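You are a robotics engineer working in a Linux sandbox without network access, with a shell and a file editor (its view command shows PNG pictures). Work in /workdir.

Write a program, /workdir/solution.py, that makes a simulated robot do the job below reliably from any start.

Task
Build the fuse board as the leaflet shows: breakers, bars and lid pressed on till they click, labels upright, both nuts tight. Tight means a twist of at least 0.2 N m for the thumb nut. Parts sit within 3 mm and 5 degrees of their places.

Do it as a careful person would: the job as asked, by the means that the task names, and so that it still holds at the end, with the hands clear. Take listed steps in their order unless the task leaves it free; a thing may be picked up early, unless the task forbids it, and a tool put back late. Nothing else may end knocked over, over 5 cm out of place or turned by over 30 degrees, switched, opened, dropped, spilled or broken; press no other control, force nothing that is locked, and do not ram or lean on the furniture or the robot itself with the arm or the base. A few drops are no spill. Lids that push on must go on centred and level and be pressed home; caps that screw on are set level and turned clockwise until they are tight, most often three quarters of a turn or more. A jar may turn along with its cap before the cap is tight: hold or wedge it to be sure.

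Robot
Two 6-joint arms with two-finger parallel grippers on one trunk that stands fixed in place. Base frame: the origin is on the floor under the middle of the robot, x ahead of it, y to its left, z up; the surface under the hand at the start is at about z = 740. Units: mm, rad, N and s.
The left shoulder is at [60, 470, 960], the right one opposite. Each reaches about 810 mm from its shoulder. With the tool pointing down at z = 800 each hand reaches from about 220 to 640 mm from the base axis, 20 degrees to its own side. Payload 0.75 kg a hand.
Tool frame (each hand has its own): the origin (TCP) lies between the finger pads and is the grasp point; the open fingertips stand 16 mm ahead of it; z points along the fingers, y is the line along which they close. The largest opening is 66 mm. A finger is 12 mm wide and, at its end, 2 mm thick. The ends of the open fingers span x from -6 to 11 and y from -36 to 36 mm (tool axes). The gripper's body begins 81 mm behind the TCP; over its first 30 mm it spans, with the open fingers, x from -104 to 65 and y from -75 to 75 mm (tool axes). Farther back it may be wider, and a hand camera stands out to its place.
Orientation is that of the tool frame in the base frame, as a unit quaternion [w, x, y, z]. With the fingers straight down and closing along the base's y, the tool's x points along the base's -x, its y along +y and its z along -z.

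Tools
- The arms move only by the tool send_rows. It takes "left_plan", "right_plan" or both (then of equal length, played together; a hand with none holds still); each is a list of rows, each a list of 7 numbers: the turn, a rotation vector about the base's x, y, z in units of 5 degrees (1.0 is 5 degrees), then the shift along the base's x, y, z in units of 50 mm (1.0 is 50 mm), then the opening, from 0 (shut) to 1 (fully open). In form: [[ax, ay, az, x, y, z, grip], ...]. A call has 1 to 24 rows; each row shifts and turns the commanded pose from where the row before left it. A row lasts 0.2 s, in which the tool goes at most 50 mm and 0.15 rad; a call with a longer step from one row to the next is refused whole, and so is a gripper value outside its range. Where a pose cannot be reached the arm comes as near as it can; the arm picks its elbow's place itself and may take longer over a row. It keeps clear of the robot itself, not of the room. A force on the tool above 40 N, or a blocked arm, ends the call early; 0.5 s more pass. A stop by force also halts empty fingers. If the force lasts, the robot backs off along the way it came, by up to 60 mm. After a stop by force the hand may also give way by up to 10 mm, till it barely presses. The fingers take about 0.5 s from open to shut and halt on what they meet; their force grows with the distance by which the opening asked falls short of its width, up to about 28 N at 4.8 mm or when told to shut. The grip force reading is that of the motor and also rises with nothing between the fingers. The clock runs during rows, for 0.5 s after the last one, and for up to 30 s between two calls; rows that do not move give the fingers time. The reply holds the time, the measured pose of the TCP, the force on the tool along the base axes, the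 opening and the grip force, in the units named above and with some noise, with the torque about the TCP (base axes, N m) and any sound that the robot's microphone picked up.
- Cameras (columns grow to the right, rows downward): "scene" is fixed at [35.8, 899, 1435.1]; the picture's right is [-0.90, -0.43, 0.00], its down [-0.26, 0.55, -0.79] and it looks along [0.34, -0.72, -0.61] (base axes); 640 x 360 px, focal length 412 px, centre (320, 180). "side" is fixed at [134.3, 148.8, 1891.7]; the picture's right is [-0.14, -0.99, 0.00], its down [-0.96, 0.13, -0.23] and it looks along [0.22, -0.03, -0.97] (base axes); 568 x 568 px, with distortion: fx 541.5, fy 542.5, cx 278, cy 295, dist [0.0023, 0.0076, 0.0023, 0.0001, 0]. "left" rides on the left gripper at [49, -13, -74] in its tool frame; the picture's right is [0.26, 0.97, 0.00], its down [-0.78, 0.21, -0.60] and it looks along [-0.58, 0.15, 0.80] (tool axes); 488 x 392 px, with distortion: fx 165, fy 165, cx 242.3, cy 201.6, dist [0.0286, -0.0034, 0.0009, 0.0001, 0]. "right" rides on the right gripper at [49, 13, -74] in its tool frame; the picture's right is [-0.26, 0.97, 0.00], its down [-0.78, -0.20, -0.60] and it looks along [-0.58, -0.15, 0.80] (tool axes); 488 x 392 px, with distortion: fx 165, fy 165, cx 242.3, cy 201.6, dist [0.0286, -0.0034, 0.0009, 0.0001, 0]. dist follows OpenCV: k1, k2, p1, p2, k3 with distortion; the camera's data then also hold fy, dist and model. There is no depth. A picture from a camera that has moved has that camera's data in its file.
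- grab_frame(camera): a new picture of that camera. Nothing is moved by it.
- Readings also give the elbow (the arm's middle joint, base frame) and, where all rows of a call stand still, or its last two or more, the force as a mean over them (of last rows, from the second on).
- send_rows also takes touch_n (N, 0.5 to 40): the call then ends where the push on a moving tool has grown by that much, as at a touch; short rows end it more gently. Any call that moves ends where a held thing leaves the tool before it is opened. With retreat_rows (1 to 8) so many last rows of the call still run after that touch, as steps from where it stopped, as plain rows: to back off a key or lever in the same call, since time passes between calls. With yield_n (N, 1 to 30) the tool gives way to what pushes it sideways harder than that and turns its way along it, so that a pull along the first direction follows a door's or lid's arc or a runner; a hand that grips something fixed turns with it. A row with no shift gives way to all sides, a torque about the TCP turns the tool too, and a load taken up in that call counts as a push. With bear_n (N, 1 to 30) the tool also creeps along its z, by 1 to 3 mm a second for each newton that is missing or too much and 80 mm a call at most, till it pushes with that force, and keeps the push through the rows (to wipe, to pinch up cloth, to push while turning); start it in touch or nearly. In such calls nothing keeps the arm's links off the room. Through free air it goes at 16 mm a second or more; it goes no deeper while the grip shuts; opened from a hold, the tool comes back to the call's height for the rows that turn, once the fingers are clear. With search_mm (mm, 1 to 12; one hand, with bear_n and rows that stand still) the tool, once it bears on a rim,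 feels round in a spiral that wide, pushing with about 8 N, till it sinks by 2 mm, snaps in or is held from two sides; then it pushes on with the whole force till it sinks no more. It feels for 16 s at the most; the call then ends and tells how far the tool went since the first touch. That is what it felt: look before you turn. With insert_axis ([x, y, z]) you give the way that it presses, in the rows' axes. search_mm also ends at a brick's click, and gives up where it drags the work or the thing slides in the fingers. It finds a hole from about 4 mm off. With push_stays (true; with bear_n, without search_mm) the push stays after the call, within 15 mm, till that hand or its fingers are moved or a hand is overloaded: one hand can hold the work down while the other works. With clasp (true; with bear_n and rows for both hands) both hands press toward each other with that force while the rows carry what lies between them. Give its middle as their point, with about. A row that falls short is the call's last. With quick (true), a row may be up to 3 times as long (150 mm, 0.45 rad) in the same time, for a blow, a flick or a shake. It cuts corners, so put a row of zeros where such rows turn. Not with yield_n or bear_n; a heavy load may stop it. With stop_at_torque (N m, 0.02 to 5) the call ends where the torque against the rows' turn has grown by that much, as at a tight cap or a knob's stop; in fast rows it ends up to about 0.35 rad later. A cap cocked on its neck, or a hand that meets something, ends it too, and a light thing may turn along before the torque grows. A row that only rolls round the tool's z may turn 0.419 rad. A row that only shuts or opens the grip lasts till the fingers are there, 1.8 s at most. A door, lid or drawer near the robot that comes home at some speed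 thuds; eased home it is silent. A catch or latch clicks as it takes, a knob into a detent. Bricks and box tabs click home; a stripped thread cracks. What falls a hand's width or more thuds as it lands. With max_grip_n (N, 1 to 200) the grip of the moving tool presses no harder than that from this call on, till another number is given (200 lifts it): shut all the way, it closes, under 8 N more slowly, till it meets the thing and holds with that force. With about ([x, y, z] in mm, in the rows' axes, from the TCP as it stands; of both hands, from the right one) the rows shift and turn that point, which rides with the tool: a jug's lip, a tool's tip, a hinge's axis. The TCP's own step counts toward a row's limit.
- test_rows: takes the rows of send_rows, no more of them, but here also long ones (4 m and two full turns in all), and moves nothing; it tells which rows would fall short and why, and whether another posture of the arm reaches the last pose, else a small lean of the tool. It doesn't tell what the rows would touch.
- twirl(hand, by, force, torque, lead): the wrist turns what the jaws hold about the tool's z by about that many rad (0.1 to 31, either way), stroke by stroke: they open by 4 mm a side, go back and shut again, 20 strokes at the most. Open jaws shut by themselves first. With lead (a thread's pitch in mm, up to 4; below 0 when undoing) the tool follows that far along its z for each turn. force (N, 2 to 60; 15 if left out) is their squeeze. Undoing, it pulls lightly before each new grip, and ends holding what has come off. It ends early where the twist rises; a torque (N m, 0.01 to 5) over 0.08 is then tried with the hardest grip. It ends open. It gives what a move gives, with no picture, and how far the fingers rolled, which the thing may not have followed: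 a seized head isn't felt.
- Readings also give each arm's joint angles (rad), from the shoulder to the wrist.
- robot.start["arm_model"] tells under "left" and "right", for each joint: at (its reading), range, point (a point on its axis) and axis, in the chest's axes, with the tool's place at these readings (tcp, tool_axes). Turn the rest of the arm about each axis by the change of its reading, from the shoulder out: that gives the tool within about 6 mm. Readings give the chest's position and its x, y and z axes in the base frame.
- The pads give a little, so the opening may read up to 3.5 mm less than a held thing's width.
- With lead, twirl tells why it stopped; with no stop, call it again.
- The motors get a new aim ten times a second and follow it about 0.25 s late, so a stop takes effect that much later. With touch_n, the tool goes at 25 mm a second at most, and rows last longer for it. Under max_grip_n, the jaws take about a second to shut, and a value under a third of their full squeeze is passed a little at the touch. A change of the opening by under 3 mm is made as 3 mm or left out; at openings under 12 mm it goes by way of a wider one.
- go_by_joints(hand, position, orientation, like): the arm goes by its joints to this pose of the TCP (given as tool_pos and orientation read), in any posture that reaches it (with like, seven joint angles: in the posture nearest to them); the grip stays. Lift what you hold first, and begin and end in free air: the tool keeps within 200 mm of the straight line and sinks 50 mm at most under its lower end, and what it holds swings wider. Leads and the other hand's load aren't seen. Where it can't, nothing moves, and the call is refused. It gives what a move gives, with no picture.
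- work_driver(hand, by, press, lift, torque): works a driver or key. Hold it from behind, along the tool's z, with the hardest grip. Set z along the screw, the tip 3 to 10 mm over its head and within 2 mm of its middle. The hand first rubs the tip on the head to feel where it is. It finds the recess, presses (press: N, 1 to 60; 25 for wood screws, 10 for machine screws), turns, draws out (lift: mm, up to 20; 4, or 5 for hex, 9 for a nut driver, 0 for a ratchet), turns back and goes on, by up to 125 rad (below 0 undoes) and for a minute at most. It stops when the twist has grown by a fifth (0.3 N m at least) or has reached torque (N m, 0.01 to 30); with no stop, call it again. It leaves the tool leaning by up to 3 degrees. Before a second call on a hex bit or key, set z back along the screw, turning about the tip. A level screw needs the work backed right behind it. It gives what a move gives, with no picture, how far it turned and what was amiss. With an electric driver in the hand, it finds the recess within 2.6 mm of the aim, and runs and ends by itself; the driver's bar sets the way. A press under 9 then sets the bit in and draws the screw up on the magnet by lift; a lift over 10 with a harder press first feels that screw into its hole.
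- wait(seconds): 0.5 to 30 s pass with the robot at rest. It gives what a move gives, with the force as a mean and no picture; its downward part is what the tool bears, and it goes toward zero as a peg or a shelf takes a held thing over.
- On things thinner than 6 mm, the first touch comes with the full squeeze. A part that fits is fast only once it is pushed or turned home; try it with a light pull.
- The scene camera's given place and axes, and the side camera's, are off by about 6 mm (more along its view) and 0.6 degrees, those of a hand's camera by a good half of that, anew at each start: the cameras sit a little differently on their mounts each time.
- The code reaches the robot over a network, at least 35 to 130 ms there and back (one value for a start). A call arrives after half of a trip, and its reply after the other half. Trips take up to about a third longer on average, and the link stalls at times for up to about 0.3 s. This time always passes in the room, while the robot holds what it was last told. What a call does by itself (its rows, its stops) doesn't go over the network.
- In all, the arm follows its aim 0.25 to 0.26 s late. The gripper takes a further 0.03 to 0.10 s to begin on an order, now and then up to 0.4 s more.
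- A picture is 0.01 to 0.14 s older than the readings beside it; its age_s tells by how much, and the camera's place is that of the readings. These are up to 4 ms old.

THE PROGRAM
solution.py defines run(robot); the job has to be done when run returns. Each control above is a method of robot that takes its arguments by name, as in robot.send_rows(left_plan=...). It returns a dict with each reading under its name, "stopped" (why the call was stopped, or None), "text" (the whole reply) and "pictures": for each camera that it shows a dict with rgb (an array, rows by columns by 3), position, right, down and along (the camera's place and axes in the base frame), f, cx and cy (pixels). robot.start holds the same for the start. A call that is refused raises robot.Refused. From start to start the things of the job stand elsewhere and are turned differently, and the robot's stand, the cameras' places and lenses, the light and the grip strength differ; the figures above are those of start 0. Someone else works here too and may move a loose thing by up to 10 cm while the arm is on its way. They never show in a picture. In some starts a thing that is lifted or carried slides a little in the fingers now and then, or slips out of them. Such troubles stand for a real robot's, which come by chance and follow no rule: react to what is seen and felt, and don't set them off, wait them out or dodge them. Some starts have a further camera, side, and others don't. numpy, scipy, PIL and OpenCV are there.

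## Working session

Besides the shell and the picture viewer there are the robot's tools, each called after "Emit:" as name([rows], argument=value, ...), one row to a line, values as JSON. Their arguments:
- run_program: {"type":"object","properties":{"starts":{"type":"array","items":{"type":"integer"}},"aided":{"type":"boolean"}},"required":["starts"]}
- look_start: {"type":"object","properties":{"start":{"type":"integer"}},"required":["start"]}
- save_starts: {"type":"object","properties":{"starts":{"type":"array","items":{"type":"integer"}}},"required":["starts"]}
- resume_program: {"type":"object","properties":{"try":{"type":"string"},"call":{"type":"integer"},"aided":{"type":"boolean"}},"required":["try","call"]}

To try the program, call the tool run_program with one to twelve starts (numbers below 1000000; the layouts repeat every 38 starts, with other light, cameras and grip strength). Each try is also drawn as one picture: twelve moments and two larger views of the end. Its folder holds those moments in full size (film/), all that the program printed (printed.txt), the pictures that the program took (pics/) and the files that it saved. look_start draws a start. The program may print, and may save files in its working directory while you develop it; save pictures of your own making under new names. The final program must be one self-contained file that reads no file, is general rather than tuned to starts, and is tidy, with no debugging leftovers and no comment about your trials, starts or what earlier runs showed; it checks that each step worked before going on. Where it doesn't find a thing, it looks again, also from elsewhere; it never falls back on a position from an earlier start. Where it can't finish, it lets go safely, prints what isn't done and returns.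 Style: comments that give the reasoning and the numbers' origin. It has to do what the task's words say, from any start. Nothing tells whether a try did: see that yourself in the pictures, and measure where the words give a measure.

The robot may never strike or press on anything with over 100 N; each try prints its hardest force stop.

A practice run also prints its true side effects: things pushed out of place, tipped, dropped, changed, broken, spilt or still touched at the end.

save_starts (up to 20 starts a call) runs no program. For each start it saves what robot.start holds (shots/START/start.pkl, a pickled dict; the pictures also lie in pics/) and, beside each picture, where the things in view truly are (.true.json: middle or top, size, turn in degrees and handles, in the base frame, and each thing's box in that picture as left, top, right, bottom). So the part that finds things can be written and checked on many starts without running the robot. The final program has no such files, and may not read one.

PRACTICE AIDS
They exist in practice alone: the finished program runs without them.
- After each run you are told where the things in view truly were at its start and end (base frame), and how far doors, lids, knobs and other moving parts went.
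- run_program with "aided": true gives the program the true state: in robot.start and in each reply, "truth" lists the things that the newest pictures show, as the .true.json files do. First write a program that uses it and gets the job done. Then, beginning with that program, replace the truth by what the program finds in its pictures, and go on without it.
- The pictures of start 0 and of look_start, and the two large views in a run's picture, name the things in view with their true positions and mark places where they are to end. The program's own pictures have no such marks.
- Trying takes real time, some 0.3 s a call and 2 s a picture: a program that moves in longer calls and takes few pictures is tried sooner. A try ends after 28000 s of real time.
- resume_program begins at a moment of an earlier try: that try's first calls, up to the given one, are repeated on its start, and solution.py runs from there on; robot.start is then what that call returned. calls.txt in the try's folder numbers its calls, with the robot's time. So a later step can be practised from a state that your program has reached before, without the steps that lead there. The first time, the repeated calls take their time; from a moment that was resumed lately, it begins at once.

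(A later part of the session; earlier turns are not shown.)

```bash
cd /workdir; cat src/60_plan.py; cat dev/h.py
```

```text
# ---------------------------------------------------------------- planning

BAR_HOLDS = ([(Y, 55.5, (x, 0, 22), abs(x) / 4) for x in (0, 2.5, -2.5)]
             + [(X, 14, (0, y, 21), 0.5 + abs(y) / 7) for y in (0, 20, -20)]
             + [(Z, 33.4, (x, 0, 16.7), 2) for x in (2.5, -2.5)])
# Where a part may be held: the line along which the jaws close, its width there, the middle of the pads, and a
# cost. Holds beside the middle keep the fingertips off the mat where a thin part lies flat.
HOLDS = {
    **{kind: [(X, 44.2, (0, y, 58.5), 0.6 * (y != 0)) for y in (0, 3 * slots, -3 * slots)]
       + [(Y, 18 * slots - 1.5, (0, 0, 56), 1)]
       + [(Z, 47.3, (x, y, 23.6), 3) for x in (33, -33) for y in (3 * slots, -3 * slots)] for kind, (slots, _) in MODULES.items()},
    'neutral': BAR_HOLDS, 'earth': BAR_HOLDS,
    'grommet': [(X, 12.6, (0, 0, z), 0) for z in (13.5, 9)]
    + [(axis, width, (x, 0, 11.2), 0.5) for axis, width in ((Y, 28.5), (Z, 22.4)) for x in (2.5, -2.5)],
    'sleeve': [(X, 15.8, (0, y, z), abs(y) / 4) for y in (0, 2.5, -2.5) for z in (10, 30)] + [(Z, 39.8, (0, 0, 19.9), 4)],
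    'nut': [(X, NUT_WIDTH, (0, 0, z), 0) for z in (5.5, 10.5)] + [(Z, NUT_HEIGHT, (0, 0, 8), 4)],
    # The comb's teeth leave room for a finger only at the ends of its spine, or between two of them.
    'comb': [(X, 9.8, (0, y, 24), 3) for y in (75.5, -75.5)] + [(Y, 7.2, (13, y, 25.2), 0) for y in (9, -9)]
    + [(Z, 23.8, (2, 0, 11.9), 2), (Z, 23.8, (-5.5, 0, 11.9), 6)],
    'cover': [(X, 8.4, (x, 0, 43), 0) for x in (FIN_X, -FIN_X)],
    'lid': [(X, 57.3, (0, y, 14), abs(y) / 10) for y in (0, 25, -25, 50, -50)],
    # The mat's friction acts about the trough's middle, so the mat hardly turns when it is dragged by that.
    'housing': [(X, 17.2, (TROUGH_X, y, z), abs(y) / 10 + z / 4) for y in range(-45, 46, 15) for z in (22, 27, 32)],
}
ROUND = 'sleeve', 'nut'
# The ways in which a part may be put down between two legs, if more than upright.
SET_DOWN = {'grommet': UPRIGHT + ON_END + ON_SIDE + ON_BACK, 'neutral': UPRIGHT + ON_END, 'earth': UPRIGHT + ON_END,
            'sleeve': UPRIGHT * 3 + ON_SIDE[:1], 'comb': UPRIGHT * 2 + ON_TEETH,
            **{kind: UPRIGHT + ON_SIDE for kind in MODULES}}
# A leg is one pick and one place. Costs are in the same units: risk and time, by judgement.
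LEG_COST, CRAMP_COSTS = 8, np.array([np.inf, 7, 3, 1, 0])
HOVER, NUT_OPENING = 40, 36
# Square grasps are tried first, then those that are askew by these degrees as well.
SKEWS = (), (8, 15), (8, 15, 22, 28)
DOWN = np.diag([-1., 1, -1])
ATTITUDES = np.array([rot(spin(2, towards * DEG) @ X * lean * DEG) @ spin(2, yaw * DEG) @ DOWN
                      for lean in range(0, 64, 7) for towards in range(0, 360, 15) for yaw in range(0, 360, 30)])


def overturned(kind):
    """The turn that stands a part on its head in the same place."""
    middle = SHAPES[kind].middle
    return pose(p=middle) @ pose(rot(X * np.pi)) @ pose(p=-middle)


def spins(kind):
    """Turns of a round part, which make no difference to it. Half a turn will do: the jaws are alike."""
    return pose(spin(2, np.arange(0, 180, 15) * DEG if kind in ROUND else np.zeros(1)))


def ways_round(kind):
    """The ways round in which a part fits its seat. Labels, levers and the comb's teeth leave only one."""
    return np.vstack([spins(kind)] + [[HALF_TURN]] * (kind in ('grommet', 'neutral', 'earth', 'blank', 'cover', 'lid')))


def nearest_alike(kind, T, other):
    """Of the poses in which a part is just as it is at T, the one that is least turned from another."""
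    if kind not in ROUND:
        return min(T @ ways_round(kind), key=lambda T: norm(gap(T, other)[3:]))
    T = T if T[:3, 2] @ other[:3, 2] > 0 else T @ overturned(kind)
    R = T[:3, :3].T @ other[:3, :3]
    return T @ pose(spin(2, np.arctan2(R[1, 0] - R[0, 1], R[0, 0] + R[1, 1])))


@functools.cache
def grasps_of(kind, skews):
    """The poses of the tool in a part's frame at which only the pads meet the part, with width and cost.
    Jaws that close askew by a few degrees still hold by friction, and each degree adds 3 mm to the reach."""
    found, angles, shape = [], np.arange(0, 360, 7.5) * DEG, SHAPES[kind]
    tilts = [(0, 1)] + list(itertools.product(np.outer(skews, (1, -1)).ravel(), (1, 2)))
    for (axis, width, point, cost), sense, (skew, about) in itertools.product(HOLDS[kind], (1, -1), tilts):
        across, tilt = np.roll(axis, 1), rot(np.roll(axis, about) * skew * DEG)
        R = tilt @ rot(np.outer(angles, axis)) @ np.c_[np.cross(sense * axis, across), sense * axis, across]
        # The pads, 10 mm wide, meet the part's corners, or their edges meet its faces. Friction holds to 31 degrees.
        cornerwise, edgewise = np.ptp(shape.hull @ tilt @ axis), width / np.cos(skew * DEG) + 0.18 * abs(skew)
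        if skew and edgewise < cornerwise and abs(skew) + np.arctan(10 / width) / DEG > 31:
            continue
        width = min(cornerwise, edgewise)
        poses = pose(R, point - R @ PADS)
        points = place(poses, balls_at(min(width + PLAY, OPEN)))
        clear = (shape.outside(points.reshape(-1, 3)).reshape(len(poses), -1) > RADII + 0.3).all(1)
        found += [(T, width, cost + (skew / 7) ** 2) for T in poses[clear & (width < OPEN - 4)]]
    return tuple(np.array(column) for column in zip(*found))


# A hand takes a part, which lies at start, in a grasp and brings it to goal: its seat, if the leg is the last.
Leg = collections.namedtuple('Leg', 'cost hand part start grasp width goal last')


class Planner:
    """Weighs poses of the hands among all things but one part, and finds that part's way to its seat."""

    def __init__(self, scene, part=None):
        self.scene, self.part, self.names = scene, part, list(scene.hands)
        self.room = Room([thing for thing in scene.things if thing is not part] + scene.hazards)

    def effort(self, T, widths, rise, pushing):
        """The cost for either hand of being at poses T, of coming there from rise mm above, and of pushing there."""
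        slack, weak = np.stack([hand.tool.slack(T, rise) for hand in self.scene.hands.values()], 1)
        leeway, some = np.zeros(len(T), int), np.flatnonzero(slack.max(0) > 0)
        leeway[some] = self.room.leeway(T[some], np.minimum(np.broadcast_to(widths, len(T))[some] + PLAY, OPEN))
        # Best are fingers that point down, jaws that close level and a camera that looks down on the work.
        bearing = 6 * (1 + T[:, 2, 2]) + 6 * T[:, 2, 1] ** 2 + 2 * (1 + T[:, 2, :3] @ (-0.6, 0, 0.8))
        posture = 3 * np.exp(-np.abs(slack) / 0.08) + pushing * weak
        return np.where(slack > 0, bearing + CRAMP_COSTS[leeway] + posture, np.inf)

    def costs(self, poses, grasps, widths, rise=HOVER, pushing=0):
        """The effort by hand, pose of the part and grasp."""
        flat = poses.reshape(-1, 4, 4)
        down, skew = (flat[:, 2, :3] @ grasps[:, :3, k].T for k in (2, 1))
        i, j = np.nonzero((down < -0.25) & (np.abs(skew) < 0.75))
        costs = np.full((2, len(flat), len(grasps)), np.inf, np.float32)
        costs[:, i, j] = self.effort(flat[i] @ grasps[j], widths[j], rise, pushing)
        return costs.reshape(2, *poses.shape[:-2], len(grasps))

    def spots(self, count):
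        """Random poses of the part on bare mat, most of them where both arms reach, and the cost of each."""
        shape, tries = self.part.shape, 12 * count
        R = spin(2, dice.uniform(0, 7, tries)) @ dice.choice(SET_DOWN.get(self.part.kind, UPRIGHT), tries)
        shoulders = place(self.scene.base.T, SHOULDER * (1, 0, 1))
        middles = np.c_[dice.triangular(MAT[0][0], MAT[0][0], MAT[0][1], tries),
                        shoulders[1] + dice.laplace(0, 150, tries)]
        poses = pose(R, np.c_[middles - (R @ shape.middle)[:, :2], -(R @ shape.hull.T)[:, 2].min(1)])
        points = place(poses, np.vstack([shape.hull, shape.spots[::2]])) * (1, 1, 0)
        on_mat = (SHAPES['mat'].outside(points.reshape(-1, 3) - 4 * Z).reshape(tries, -1) < -3.9).all(1)
        some = np.flatnonzero(on_mat & (self.room.headroom(points, 0, 8) >= 0))[:count]
        return poses[some], 1.0 * (self.room.headroom(points[some], 0, 18) < 0)

    def starts(self):
        """The part's pose, in all turns that are the same to it. One of them has a round part's x level."""
        T, kind = self.part.T, self.part.kind
        if kind not in ROUND:
            return T[None]
        T = T @ pose(spin(2, np.arctan2(-T[2, 0], T[2, 1])))
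        return np.vstack([T @ spins(kind), T @ overturned(kind) @ spins(kind)])

    def grasps(self, skews):
        """The part's grasps with their widths, and their costs by hand: more for those like one that failed."""
        grasps, widths, charges = grasps_of(self.part.kind, skews)
        charges = np.tile(charges, (2, 1))
        for name, failed in self.part.failed:
            charges[self.names.index(name)] += 3 * ((grasps[:, :3, :3] * failed[:3, :3]).sum((1, 2)) > 2.85)
        return grasps, widths, charges

    def first_leg(self, seat, rise, pushing, skews, count=500):
        """The first leg of the cheapest way to a seat, by up to three places on the mat."""
        kind, (grasps, widths, charges) = self.part.kind, self.grasps(skews)
        starts, seats = self.starts(), seat @ ways_round(kind)
        picking, seating = self.costs(starts, grasps, widths), self.costs(seats, grasps, widths, rise, pushing)
        # By hand and grasp: the cost of the rest of the way once the part is held so, and where it goes next.
        direct = seating.min(1)
        onward, via, opening = direct, None, picking.min(1) + charges + LEG_COST
        if (opening + direct).min() > opening.min() + direct.min() + LEG_COST + 2:
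            spots, crowding = self.spots(count // 4 if kind in ROUND else count)
            spots = spots[:, None] @ spins(kind)
            there = self.costs(spots, grasps, widths)
            for _ in range(3 * (len(spots) > 0)):
                beyond = (there + (charges + LEG_COST + onward)[:, None, None]).min((0, 2, 3)) + crowding
                via = (there + beyond[:, None, None]).reshape(2, -1, len(grasps))
                onward = np.minimum(direct, via.min(1))
        h, g = np.unravel_index((opening + onward).argmin(), direct.shape)
        last = direct[h, g] <= onward[h, g]
        goal = seats[seating[h, :, g].argmin()] if last else spots.reshape(-1, 4, 4)[via[h, :, g].argmin()]
        return Leg((opening + onward)[h, g], self.names[h], self.part, starts[picking[h, :, g].argmin()],
                   grasps[g], widths[g], goal, last)

    def any_spot(self, grasps, widths, so_far, shunned, height=0):
        """The best hand, grasp and spot for putting the part down, away from a point. so_far is by hand and grasp."""
        spots, crowding = self.spots(400)
        spots = shifted(spots, Z * height)
        crowding += np.maximum(130 - norm(place(spots, self.part.shape.middle) - shunned, axis=1), 0) / 5
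        total = self.costs(spots, grasps, widths) + crowding[:, None] + so_far[:, None]
        if not np.isfinite(total).any():
            raise Trouble(f'there is no place to put the {self.part.kind} down')
        h, s, g = np.unravel_index(total.argmin(), total.shape)
        return h, g, spots[s]

    def leg_aside(self, shunned):
        grasps, widths, charges = self.grasps(SKEWS[1])
        starts = self.starts()
        picking = self.costs(starts, grasps, widths)
        h, g, spot = self.any_spot(grasps, widths, picking.min(1) + charges, shunned)
        return Leg(0, self.names[h], self.part, starts[picking[h, :, g].argmin()], grasps[g], widths[g], spot, False)

    def can_hold(self, poses, rise):
        """Whether a hand can hold the part at one of some poses."""
        return np.isfinite(self.costs(poses, *self.grasps(SKEWS[-1])[:2], rise)).any()

    def haul(self, shift):
        """The cost, hand, grasp and width for dragging the part by a shift, or by as much of it as can be done.
        All round the part moves along with it."""
        grasps, widths, charges = grasps_of(self.part.kind, SKEWS[1])
        total, short = self.costs(self.part.T, grasps, widths, HOVER, 0.5) + charges, np.inf
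        for way in np.linspace(12, max(norm(shift) - 10, 12), 5):
            ends = shifted(self.part.T @ grasps, way * unit(shift))
            slack = np.array([hand.tool.slack(ends, HOVER)[0] for hand in self.scene.hands.values()])
            short = np.where(slack > 0, norm(shift) - way, short)
        total = total + short / 2
        h, g = np.unravel_index(total.argmin(), total.shape)
        return total[h, g], self.names[h], grasps[g], widths[g]

    def pointing(self, point, tip, opening, charge, rise=0, pushing=0):
        """The best hand and pose for having the tool's point tip at a point. charge adds to the attitudes' costs."""
        T = pose(ATTITUDES, point - ATTITUDES @ tip)
        total = self.effort(T, opening - PLAY, rise, pushing) + charge
        if not np.isfinite(total).any():
            raise Trouble(f'no hand reaches {np.round(point)}')
        h, k = np.unravel_index(total.argmin(), total.shape)
        return self.names[h], T[k]

    def strokes(self, seat):
        """The hand and the row of poses, clockwise about a nut's seat, that give the longest stroke. It is best to
        stand on the nut's axis and only roll; where that is out of reach, the hand leans and swings on a cone."""
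        leans = np.array([0, 15, -15, 22, -22, 30, -30, 37, -37, 45, -45])
        R = spin(1, leans * DEG) @ DOWN
        grasps = pose(R, Z * 11.5 - R @ (PADS * Z))
        # Two laps, so that no stroke is cut in two where the angles begin anew.
        nuts = seat @ pose(spin(2, -np.arange(0, 720, 5) * DEG))
        costs = self.costs(nuts, grasps, np.full(len(grasps), NUT_OPENING - PLAY))
        best = 0, None, None
        for h, g in np.ndindex(2, len(grasps)):
            q = self.scene.hands[self.names[h]].tool.joints(nuts @ grasps[g])
            smooth = np.r_[True, np.abs(np.diff(q, axis=0)).max(1) < 0.3]
            fine = np.r_[False, (costs[h, :, g] < 9) & smooth, False]
            for first, end in np.flatnonzero(np.diff(fine)).reshape(-1, 2):
                length = min(end - first, 34 if g else 56)
                worth = length / (4 + costs[h, first:end, g].mean())
                if worth > best[0] and length > 5:
                    first += (end - first - length) // 2
                    best = worth, self.names[h], nuts[first:first + length] @ grasps[g]
        if not best[0]:
            raise Trouble('no hand can turn the nut')
        return best[1:]
"dev harness: logs, overlays, watchdog, saved states"
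import sys,os,time,pickle,signal,traceback,builtins,json;sys.path[:0]=['/workdir/dev','/workdir']
import mk,vw,ov;globals().update(mk.load());sol=sys.modules['sol']
np.set_printoptions(precision=1,suppress=True,linewidth=220)
OUT=None;T0=time.time();R=None;J=None
def log(*a):
    global OUT
    OUT=OUT or open('out.txt','w');builtins.print('%4d'%R.n,*a,file=OUT,flush=True)
def say(*a): log('!!',*a);builtins.print(R.n,*a)
sol.print=say
class Logged:
    def __init__(s,robot,n=0): s.r=robot;s.start=robot.start;s.Refused=robot.Refused;s.log=[];s.n=n;s.pics=0;s.wait_s=0;s.t=0
    def __getattr__(s,name):
        f=getattr(s.r,name)
        def call(**kw):
            t=time.time();r=f(**kw);s.wait_s+=time.time()-t;s.n+=1;s.t=r.get('t',s.t);s.pics+=name=='grab_frame'
            s.log.append((s.n,name,kw,{k:v for k,v in r.items() if k not in('text','pictures')},{}))
            if name=='grab_frame':
                p=dict(r['pictures'][kw['camera']]);p['rgb']=cv2.imencode('.png',p['rgb'])[1];s.log[-1][4]['pic']=p
            s.log[-1][4]['text']=[l for l in r.get('text','').split('\n') if not l.startswith(('t:','left_','right_','chest'))];extra=[l[:130] for l in r.get('text','').split('\n') if l and not l.startswith(('t:','left_','right_','chest','left joints allow','right joints allow','stops so far'))]
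            if name!='grab_frame' and extra: log('   >>',extra)
            return r
        return call
def wrap(cls,name):
    def deco(f):
        old=getattr(cls,name);setattr(cls,name,lambda *a,**k:f(old,*a,**k))
    return deco
def d6(g): return '%s%s'%(g[:3],g[3:]/DEG)
def lean(T): return int(np.arccos(-T[2,2].clip(-1,1))/DEG+.5)
def off(part,T): return np.r_[part.middle-place(T,part.shape.middle),gap(T,part.T)[3:]]
CTX={'seat':None};SPOT=[]
@wrap(Arm,'send')
def _(old,s,aims,*a,**k):
    q0,a0=s.tool.q.copy(),s.aim.copy()
    try: old(s,aims,*a,**k)
    finally:
        if R.log: R.log[-1][4].update(arm=s.name,q0=q0,a0=a0,aims=aims,q=s.tool.q.copy(),way=s.way.copy(),bias=s.bias.copy(),held=s.hand.held and s.hand.held.kind,step=s.in_step)
@wrap(Arm,'follow')
def _(old,s,path,*a,**k):
    old(s,path,*a,**k);R.log[-1][4].update(wanted=path[-1],by=sys._getframe(2).f_code.co_name)
    if k.get('opening')==0 and k.get('touch'): log('    twist %.2f'%J.in_hand.turns,'F',np.array(s.reply[s.name+'_contact_force']),'%d deg'%(5*len(path)),'lean',lean(s.tool.T),'err',-gap(s.tool.T,s.tool.at(path[-1]))[:3],'Mz %.2f'%s.twist,'signs',J.in_hand.signs-1,s.hand.opening)
    elif 'force' in k: log('    pull',k['force'],'F',np.array(s.reply[s.name+'_contact_force']),s.hand.opening,'mat',inv(J.scene.base.T)[:3,3],'yaw %.1f'%(-turn_of(J.scene.base.T)[2]/DEG),'housing',d6(gap(np.eye(4),J.housing.T)))
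def where(s):
    p=s.hand.held
    return ' part '+d6(off(p,CTX['seat'].T)) if p and CTX['seat'] else ''
@wrap(Arm,'line')
def _(old,s,*stops,**k):
    old(s,*stops,**k);log('    line err',-gap(s.tool.T,stops[-1])[:3],where(s))
@wrap(Arm,'press')
def _(old,s,T,force,**k):
    old(s,T,force,**k)
    if force: log('    press',force,'F',s.reply[s.name+'_contact_force'],'z %.1f'%s.tool.T[2,3],where(s))
@wrap(Arm,'look')
def _(old,s):
    p=J.in_hand;T=p.T if p and p.local is not None else None;H=s.tool.T;e=old(s);txt=''
    if T is not None:
        a=e.agreement(p);txt='%s %d/%d moved %s'%(p.kind,a[1],a[0],d6(off(p,T)))
    log('   look',s.name[0],'fixed %.2f'%s.scene.share(e),'hand',gap(H,s.tool.T)[:3],txt,where(s))
    os.makedirs('ov',exist_ok=True);cv2.imwrite('ov/%04d.jpg'%R.n,ov.overlay(e.view,e,2)[...,::-1],[1,88]);return e
@wrap(Job,'pick')
def _(old,s,leg):
    log(' pick',leg.part.kind,leg.hand,'cost %.0f'%leg.cost,'at',leg.part.middle,'tilt',180-lean(leg.start),'w %.0f'%leg.width,'pad',place(leg.grasp,PADS),'lean',lean(leg.start@leg.grasp),'>',lean(leg.goal@leg.grasp),'to',leg.goal[:3,3],leg.last)
    r=old(s,leg);log('    holds',r[0].hand.opening,r[0].reply[r[0].name+'_grasp_force']);return r
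@wrap(Job,'insert')
def _(old,s,arm,seat,room):
    CTX['seat']=seat
    try: old(s,arm,seat,room);log('  inserted',s.clicked)
    finally: CTX['seat']=None
@wrap(Job,'check_hold')
def _(old,s,arm):
    p=arm.hand.held;f=Belief.recall;k=[];g=Belief.seek;L=[]
    def recall(*a): k.append('r');L.append(p.local);return f(*a)
    def seek(*a,**kw): k.append('s');return g(*a,**kw)
    Belief.recall,Belief.seek=recall,seek
    L0=p.local;os.makedirs('hold',exist_ok=True);pickle.dump((s.scene,arm.name),open('hold/%d.pkl'%(R.n+1),'wb'))
    try: v=old(s,arm)
    finally: Belief.recall,Belief.seek=f,g
    d=lambda A,B:d6(gap(A@pose(p=place(inv(L0),PADS)),B@pose(p=place(inv(L0),PADS))))
    log('    hold',d(L0,p.local),'WIDE'+where(arm) if k and k[-1]=='s' else 'refused '+d(L0,L[-1]) if k else '','shade %.2f'%groove_shade(v,p) if p.kind=='grommet' else '');return v
for name in('put','thumb','screw','recover','make_room','seek','revisit'):
    def f(old,s,*a,name=name,**k): log(' ',name);return old(s,*a,**k)
    wrap(Job,name)(f)
@wrap(Job,'lies_in')
def _(old,s,arm,part,seat):
    r=old(s,arm,part,seat);log('  lies_in',r,d6(off(part,seat.T)));return r
@wrap(Search,'take')
def _(old,s,part,T,least):
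    f=Belief.fit;keep=[]
    def fit(b,*a,**k): keep.append(f(b,*a,**k));return keep[-1]
    Belief.fit=fit
    try: r=old(s,part,T,least)
    finally: Belief.fit=f
    if len(s.evidence)<5:
        L,part.local=part.local,part.local if r else T;a=sum(e.agreement(part) for e in keep[-1]);j=s.judge(part)
        log('    take',part.kind,r,part.middle,'%d/%d'%(a[1],a[0]),'gain %d/%d'%(j[0],j[1]),d6(off(part,T)));part.local=L
    return r
@wrap(Scene,'register')
def _(old,s,view,sought):
    B,H=s.base.T,s.housing.T;r=old(s,view,sought)
    if s.surveyed: log('    register',len(sought),s.mat in sought,'%.2f'%r,d6(gap(B,s.base.T)),d6(gap(H,s.housing.T)))
    return r
@wrap(Arm,'sync')
def _(old,s):
    T=s.tool.T;old(s);log('    sync',s.name[0],gap(T,s.tool.T)[:3])
@wrap(Job,'survey')
def _(old,s):
    old(s);log('base',s.scene.base.T[:3,3],' | '.join('%s %s t%d'%(p.kind,p.middle.round().astype(int).tolist(),180-lean(p.T)) if p.local is not None else p.kind+' LOST' for p in s.scene.parts))
    pickle.dump([(p.kind,p.local) for p in s.scene.parts]+[('base',s.scene.base.local)],open('found.pkl','wb'))
    lost=[p.kind for p in s.scene.parts if p.local is None]
    if lost: say('lost after survey',lost)
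@wrap(Job,'slide')
def _(old,s,handle,goal):
    log('== slide',handle.kind,s.way_to(goal),'t %.0f'%R.t,[(p.kind,p.middle) for p in s.scene.beside_mat])
    try: old(s,handle,goal)
    finally: log('  slid, left',s.way_to(goal),'yaw %.1f'%(-turn_of(s.scene.base.T)[2]/DEG),'housing',d6(gap(np.eye(4),s.housing.T)),'table',d6(gap(np.eye(4),s.scene.table.T)))
def state(s):
    keep=s.robot;s.robot=None
    for a in s.arms.values(): a.robot=None
    try: os.makedirs('st',exist_ok=True);pickle.dump(s,open('st/%d.pkl'%R.n,'wb'))
    finally:
        s.robot=keep
        for a in s.arms.values(): a.robot=s.robot
ONLY=set();START=int(os.getcwd().split('start')[-1]) if 'start' in os.getcwd() else -1;STOP=[None];TRY=[0];MOST=[99]
class Skip(Exception): pass
@wrap(Job,'advance')
def _(old,s,*a):
    TRY[0]+=1
    if TRY[0]>MOST[0]: raise Skip()
    return old(s,*a)
@wrap(Job,'mount')
def _(old,s,kind,seat):
    if any(p.seat is not None and np.allclose(p.seat.local[:3,3],seat.local[:3,3]) and p.kind==kind for p in s.scene.parts): return True
    if ONLY and kind not in ONLY: return True
    if kind==STOP[0]: return False
    state(s);log('==',kind,'t %.0f wall %.0f wait %.0f pics %d'%(R.t,time.time()-T0,R.wait_s,R.pics));TRY[0]=0
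    try: return old(s,kind,seat)
    except Skip:
        say('SKIPPED',kind);s.recover();p=s.in_hand
        if p and p.local is not None and misfit(p,seat)[0]<6: p.local,p.parent,p.seat=seat.local,s.housing,seat
        return True
def alarm(*a): raise KeyboardInterrupt('watchdog')
def main(robot,limit=3300,resume=None,body=None):
    global R,J
    R=Logged(robot);signal.signal(signal.SIGALRM,alarm);signal.alarm(limit)
    try:
        if resume:
            R.n=int(os.path.basename(resume)[:-4]);J=pickle.load(open(resume,'rb'));J.robot=R;J.survey=lambda:None
            for a in J.arms.values(): a.robot=R
            Job.survey=lambda s:None;del J.survey
        else: J=Job(R)
        (body or Job.build)(J)
    except BaseException: say(traceback.format_exc()[-900:])
    finally:
        signal.alarm(0);pickle.dump(R.log,open('log.pkl','wb'));say('end t %.0f wall %.0f wait %.0f pics %d'%(R.t,time.time()-T0,R.wait_s,R.pics))
```

```bash
cd /workdir; sed -n 290,470p src/70_job.py
```

```text
    def set_aside(self, parts, point):
        """Takes the first of some parts that can be moved away from a point. Tells whether there was one."""
        for part in parts:
            try:
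                leg = Planner(self.scene, part).leg_aside(point)
            except Trouble:
                continue
            self.carry(leg)
            return True
        return False

    def recover(self):
        """Frees the hands: a part that has fallen counts as lost, one that is still held is put down.
        If it has turned in the fingers, they may have room only when it is let go a little above the mat."""
        for h, arm in enumerate(self.arms.values()):
            for height in (0, 0, 4, 8, 12):
                part = arm.hand.held
                if part is None or self.clicked:
                    break
                with contextlib.suppress(Trouble):
                    arm.jaws(0)
                    if arm.hand.opening < EMPTY:
                        part.lose()
                        arm.hand.held = None
                        break
                    planner, so_far = Planner(self.scene, part), np.where(np.arange(2) == h, 0, np.inf)[:, None]
                    grasp, width = inv(part.local)[None], np.array([arm.hand.opening])
                    self.put(arm, planner.any_spot(grasp, width, so_far, part.middle, height)[2], planner.room)
            self.let_go(arm)

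    def let_go(self, arm):
        """Lowers a part that could not be put down properly onto whatever is under it, and opens the hand."""
        part = arm.hand.held
        if part:
            room = Planner(self.scene, part).room
            height = room.headroom(place(part.T, part.shape.skin), 0, 0)
            with contextlib.suppress(Trouble):
                arm.line(shifted(arm.tool.T, -Z * max(height, 0)), speed=9, touch=True)
            with contextlib.suppress(Trouble):
                self.release(arm, room, PLAY + 2)

    def make_room(self, part, seat):
        """Moves a loose part that keeps the fingers from this one or from its seat, or else just the nearest."""
        if not self.revisit(part):
            raise Trouble(f'the {part.kind} is not where it was')
        planner, fit = Planner(self.scene, part), FITS[part.kind]
        seats = shifted(seat.T, Z * fit.loose) @ ways_round(part.kind)
        poses, rise = (planner.starts(), HOVER) if planner.can_hold(seats, fit.over) else (seats, fit.over)
        point, freeing = place(poses[0], part.shape.middle), []
        others = sorted((other for other in self.scene.loose if other is not part),
                        key=lambda other: other.shape.outside(place(inv(other.T), point)[None])[0])[:5]
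        for other in others:
            T, other.local = other.local, None
            freeing += [other] * int(Planner(self.scene, part).can_hold(poses, rise))
            other.local = T
        if not self.set_aside(freeing + others * (poses is not seats), point):
            raise Trouble(f'no hand can bring the {part.kind} to its seat')

    # ------------------------------------------------------------ sliding the mat

    def way_to(self, goal):
        """The level shift that takes the mat's origin to a place given in the base frame."""
        return place(self.scene.base.T, goal) * (1, 1, 0)

    def drag(self, arm, handle, grasp, goal):
        """Drags the mat by a thing on it, with a look after each step. The soft joints have to be led by a pull,
        which grows till the mat follows, at 15 to 20 N. A push downward keeps the housing between its stops."""
        base, way, pull = self.scene.base, unit(self.way_to(goal)), 8
        # The housing has about 3 mm of play between its stops.
        self.belief.loosen(self.housing, spreads((2, 2, 0), (0, 0, 0.3)))
        for _ in range(24):
            left, start = self.way_to(goal), arm.tool.T
            if left @ way < 8 or norm(left) < 14 or pull > 40:
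                return
            step = unit(left) * min(norm(left), 15)
            try:
                arm.line(shifted(handle.T @ grasp, step), speed=5, force=unit(step) * pull - Z * 9, touch=True)
            finally:
                moved = (arm.tool.T - start)[:3, 3] * (1, 1, 0)
                base.local = shifted(base.local, -moved)
                self.belief.loosen(base, spreads((0.3, 0.3, 0), (0, 0, 0.05)) * (norm(moved) + 3), handle.middle)
                self.touched(arm)
                arm.look()
            pull += 4 * ((left - self.way_to(goal)) @ unit(step) < 0.5 * norm(step))

    def slide(self, handle, goal):
        """Takes hold of a thing that is fast on the mat, and slides the mat; what is beside it stays behind.
        Tells whether a hand could set about it."""
        scene, planner = self.scene, Planner(self.scene)
        cost, name, grasp, width = Planner(scene, handle).haul(self.way_to(goal))
        if not np.isfinite(cost):
            return False
        arm, T = self.use(name), handle.T @ grasp
        arm.travel(arm.above(T, planner.room, HOVER, way_out(T)), self.sky, OPEN)
        self.look(arm)
        self.grip(arm, handle.T @ grasp, width, planner.room)
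        staying = [scene.table, scene.leaflet] + scene.beside_mat
        for thing in staying:
            thing.fix_to(scene.base)
        try:
            self.drag(arm, handle, grasp, goal)
            arm.press(arm.tool.T, 0, rest=0)
        finally:
            for thing in staying:
                thing.fix_to(scene.bench)
            self.withdraw(arm, width + PLAY + 2, Planner(scene).room)
        self.belief.loosen(self.housing, spreads((1, 1, 0), (0, 0, 0.4)))
        self.look(arm)
        for part in staying[2:]:
            if part.local is not None:
                self.revisit(part)
        return True

    def move_mat(self, handle, goal):
        """Brings the mat to within 20 mm of a place. What it could push off the table's edge is first put on it."""
        scene, sought = self.scene, []
        for _ in range(16):
            if norm(self.way_to(goal)) < 20:
                return
            unknown = [part for part in scene.lost if part not in sought and self.way_to(goal)[0] < -10]
            at_edge = [part for part in scene.beside_mat if part.middle[0] < MAT[0][0] + 30 and len(part.failed) < 4]
            try:
                if unknown:
                    sought.append(unknown[0])
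                    self.retrieve(unknown[0])
                elif not self.set_aside(at_edge, self.housing.middle) and not self.slide(handle, goal):
                    return
            except Trouble as trouble:
                print(f'mat: {trouble}')
                self.recover()

    # ------------------------------------------------------------ seating

    def push(self, arm, T, forces=PUSHES):
        """Presses down at T, ever harder, till it clicks, the hand has slid past it or the arm can do no more."""
        self.touched(arm)
        for force in forces:
            height = (arm.tool.T - T)[2, 3]
            if self.clicked or height < -4 or arm.load > 33 or arm.aim[1] >= SHOULDER_END:
                break
            arm.press(shifted(T, Z * height), force)

    def insert(self, arm, seat, room):
        """Brings the held part into its seat, rim by rim, and lets it go."""
        part = arm.hand.held
        fit, module = FITS[part.kind], part.kind in MODULES

        def off():
            return (part.T - seat.T)[:3, 3]

        def at(height, shift=0):
            # To turn the wrist for an error that moves no corner by 0.6 mm would do more harm than good.
            near = norm(gap(part.T, seat.T)[3:]) * part.shape.radius < 0.6
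            return pose((part if near else seat).T[:3, :3], seat.T[:3, 3] + Z * height + shift) @ inv(part.local)

        def check():
            view = self.check_hold(arm)
            T, body = at(fit.loose), RADII > 10
            if not arm.reaches(T) or room.headroom(place(T, balls_at(arm.hand.opening)[body]), RADII[body] - 3, 0) < 0:
                raise Trouble(f'the {part.kind} has turned in the fingers')
            return view

        def line_up():
            """Comes over the seat, as high as the arm reaches. Returns where the way down begins."""
            aside = MODULE_ASIDE * module
            height = next((h for h in range(fit.over, int(fit.rims[0][0]) + 18, -4) if arm.reaches(at(h, 1.5 * aside))),
                          fit.rims[0][0] + 18)
            arm.travel(at(height, 1.5 * aside), self.sky)
            view = check()
            # Should the light mislead, the grommet is turned back, since it has to look darker each time.
            if part.kind == 'grommet' and groove_shade(view, part) < 0.95 - 0.13 * part.upsets:
                part.local, part.upsets = part.local @ overturned('grommet'), part.upsets + 1
                raise Trouble('the grommet is upside down')
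            return at(height - 8, aside)

        def dip(start, entry, shift):
            arm.line(start, at(entry + 10, shift), speed=12)
            check()
            arm.line(at(entry + 5, shift), speed=4)
            if norm((off() - shift)[:2]) > 1.1:
                arm.line(at(entry + 3, shift), speed=4)
```

```bash
cd /workdir; awk '$1>=812 && $1<=870' runs/016_start116/out.txt | cut -c1-220; ls runs/016_start116/ov | tr '\n' ' ' | tail -c 500
```

```text
 813     twist 6.25 F [-4.5  5.3 -0.1] 25 deg lean 0 err [ 0.2  2.1 -0.4] Mz 0.31 signs 2 24.8
 815     line err [-1.9  0.9  0.8] 
 815 == nut t 1413 wall 1984 wait 1850 pics 163
 815  pick nut right cost 13 at [-184.  -443.8    3.9] tilt 89 w 25 pad [ 0.   0.  10.5] lean 37 > 53 to [  -2.3 -121.5   70.3] True
 818    look r fixed 0.53 hand [0.5 0.1 0.3] nut 44/84 moved [-0.2 -0.3  0. ][ 0.1 -0.   0.3] 
 818     take nut False [-184.2 -444.1    4. ] 44/84 gain 354/440 [0. 0. 0.][0. 0. 0.]
 818     take nut False [-179.9 -437.9    4.4] 4/40 gain 545/333 [0. 0. 0.][0. 0. 0.]
 818     take nut False [-179.9 -437.8    4.4] 3/40 gain 545/340 [0. 0. 0.][0. 0. 0.]
 818     take nut False [-181.1 -452.     0.1] 8/75 gain 414/416 [0. 0. 0.][0. 0. 0.]
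 818     take nut False [-179.4 -436.8    4.4] 4/35 gain 549/338 [0. 0. 0.][0. 0. 0.]
 818     take nut False [-180.8 -439.2    4.4] 17/81 gain 509/369 [0. 0. 0.][0. 0. 0.]
 818     take nut False [-182.8 -453.1    0.1] 12/74 gain 418/414 [0. 0. 0.][0. 0. 0.]
 818     take nut False [-177.3 -445.    -0.3] 10/80 gain 423/445 [0. 0. 0.][0. 0. 0.]
 819     line err [2.4 0.6 1.2] 
 820     line err [0.4 1.1 1.5] 
 821     holds 24.8 33.2
 824    look r fixed 0.75 hand [ 1.9 -0.6  1.7] nut 62/81 moved [ 1.7 -0.6 -1. ][ 0.  -1.7  0. ]  part [ 2.3  0.9 36. ][ 0.2 -2.9  0.4]
 824     hold [-2.4 -0.1  1.3][ 0.2  1.6 -0. ]  
 825     line err [ 1.5 -0.8 -1.3]  part [ 1.7 -0.8 19.5][-0.1 -1.   0. ]
 826    look r fixed 0.77 hand [-0.1  0.   0.2] nut 64/82 moved [ 0.1  0.  -0.3][ 0.1 -0.9  0.3]  part [ 1.8 -0.7 19.2][-0.1 -1.9  0.3]
 826     hold [-0.3 -0.   0.4][ 0.3  0.9 -0.1]  
 827     line err [2.3 1.4 3.9]  part [ 2.3  1.5 19.7][ 0.3 -3.1  0.4]
 828     line err [2.3 0.  1.7]  part [ 2.5  0.  15.5][ 0.1 -1.1 -0.1]
 829     line err [2.7 2.  9.7]  part [ 2.9  2.2 10.5][ 0.5 -2.7  0.3]
 830     line err [ 2.6 -0.3 -2. ]  part [ 1.8 -1.4 18.8][ 0.1 -1.   0.1]
 831    look r fixed 0.77 hand [ 0.  -0.5  0.4] nut 63/82 moved [ 0.1 -0.5  0.2][ 0.1 -0.6  0.3]  part [ 1.8 -1.8 19. ][ 0.2 -1.7  0.4]
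 831     hold [-0.1 -0.   0.1][ 0.4  0.7 -0.1]  
 832     line err [2.  2.1 5.6]  part [ 0.9  1.  21.4][ 0.6 -2.8  0.2]
 833     line err [2.1 0.2 1.9]  part [ 1.3 -0.9 15.7][ 0.1 -1.  -0.1]
 834     line err [1.7 1.2 2.1]  part [0.7 0.1 2.9][ 0.4 -2.   0. ]
 835     press 5 F [-1.3, -2.6, 2.9] z 80.8  part [ 0.1  0.2 -2.9][ 0.3 -2.2  0.1]
 838     line err [ 1.4  0.5 -0.6] 
 838   inserted False
 839    look r fixed 0.79 hand [0.  0.3 0. ] nut 60/80 moved [-0.8 -0.2 -0.9][ 0.5 -0.1  1.2] 
 839   lies_in True [ 0.3  0.4 -2.5][ 0.9 -3.3  1.3]
 839   screw
 841    look r fixed 0.70 hand [-0.8 -1.8 -1.7] nut 34/96 moved [-0.1  0.4 -1.5][-0.3 -0.1 -0. ] 
 842     line err [ 5.   1.5 18.7] 
 843     line err [ 4.5 -0.7  1.3] 
 844     line err [3.2 2.5 4. ] 
 845     twist 0.00 F [-5.5 -9.8  5.7] 95 deg lean 30 err [ 5.7 -2.2  4.2] Mz 0.11 signs 0 23.8
 847     twist 0.26 F [ 7.2  9.4 11.6] 95 deg lean 30 err [ 4.2 -1.   3.1] Mz -0.07 signs 0 24.1
 849     twist 0.53 F [ -6.7 -10.1   3.3] 95 deg lean 29 err [ 4.  -1.   3.2] Mz 0.16 signs 0 24.1
 851     twist 0.79 F [-13.7 -17.6   4. ] 95 deg lean 29 err [ 3.6 -1.3  3.5] Mz 0.12 signs 0 24.1
 853     twist 1.06 F [-13.3 -18.4   3.1] 95 deg lean 30 err [ 4.1 -1.2  4.4] Mz 0.15 signs 0 24.1
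 855     twist 1.32 F [-11.  -16.    3.4] 95 deg lean 30 err [ 4.7 -0.9  4.9] Mz 0.16 signs 0 24.1
 857     twist 1.58 F [-13.5 -17.5   3.1] 95 deg lean 30 err [ 4.9 -0.9  4.1] Mz 0.14 signs 0 24.1
 859     twist 1.85 F [-10.4 -14.4   4.8] 95 deg lean 30 err [ 4.9 -1.1  5.4] Mz 0.11 signs 0 24.1
 861    >> ['right hand out of reach, approached as far as the arm can: row 2 (row 2: joint 2 at its end (1 is at the shoulder); short by 12.0 ']
 861 !! nut: the right arm fell short: out of reach
 861   recover
 861   screw
 862     line err [ -5.   -4.2 -34.9] 
 863     sync r [ 2.   3.  14.1]
 865     sync r [ 0.2 -0.1  0.3]
 866    look r fixed 0.70 hand [-1.5  0.5  0.4] nut 34/97 moved [ 0.7 -0.2  0.5][ 0.2 -0.   0.1] 
 867     line err [1.1 1.2 7.1] 
 868     line err [0.1 0.4 3.1] 
 869     line err [ 1.1 -0.4  2.9] 
 870     twist 2.11 F [-14.2 -19.5   1.9] 95 deg lean 30 err [-0.4 -0.5  3.1] Mz 0.12 signs 0 24.8
.jpg 0649.jpg 0656.jpg 0658.jpg 0665.jpg 0668.jpg 0676.jpg 0682.jpg 0684.jpg 0688.jpg 0693.jpg 0701.jpg 0703.jpg 0706.jpg 0711.jpg 0713.jpg 0718.jpg 0723.jpg 0728.jpg 0732.jpg 0735.jpg 0741.jpg 0748.jpg 0753.jpg 0755.jpg 0763.jpg 0765.jpg 0776.jpg 0788.jpg 0818.jpg 0824.jpg 0826.jpg 0831.jpg 0839.jpg 0841.jpg 0866.jpg 0888.jpg 0919.jpg 0965.jpg 0967.jpg 1014.jpg 1017.jpg 1023.jpg 1025.jpg 1032.jpg 1034.jpg 1043.jpg 1048.jpg 1050.jpg 1052.jpg 1054.jpg 1056.jpg 1058.jpg 1060.jpg 1062.jpg 1066.jpg 
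```

```bash
cd /workdir; cat dev/ovs.py; ./py dev/ovs.py 016_start116 818,826,839,841,965,967; ls runs/016_start116; ls runs/016_start116/film
```

```text
"ovs.py run n1,n2.. [x0 y0 x1 y1] : sheet of overlays"
import sys,cv2,vw
r=sys.argv[1];ns=sys.argv[2].split(',');b=[int(a) for a in sys.argv[3:7]] or [0,0,976,784];w=b[2]-b[0]
cols=3 if len(ns)>4 else 2 if len(ns)>1 else 1
vw.sheet([cv2.imread('/workdir/runs/%s/ov/%04d.jpg'%(r,int(n)))[b[1]:b[3],b[0]:b[2],::-1] for n in ns],'a',cols,min(1470/cols/w,2.5),ns)
calls.txt
film
film.png
found.pkl
hold
log.pkl
out.txt
ov
pics
printed.txt
solution.py
st
00_0s.png
01_62s.png
02_119s.png
03_197s.png
04_305s.png
05_473s.png
06_652s.png
07_852s.png
08_1050s.png
09_1306s.png
10_1608s.png
11_1936s.png
```

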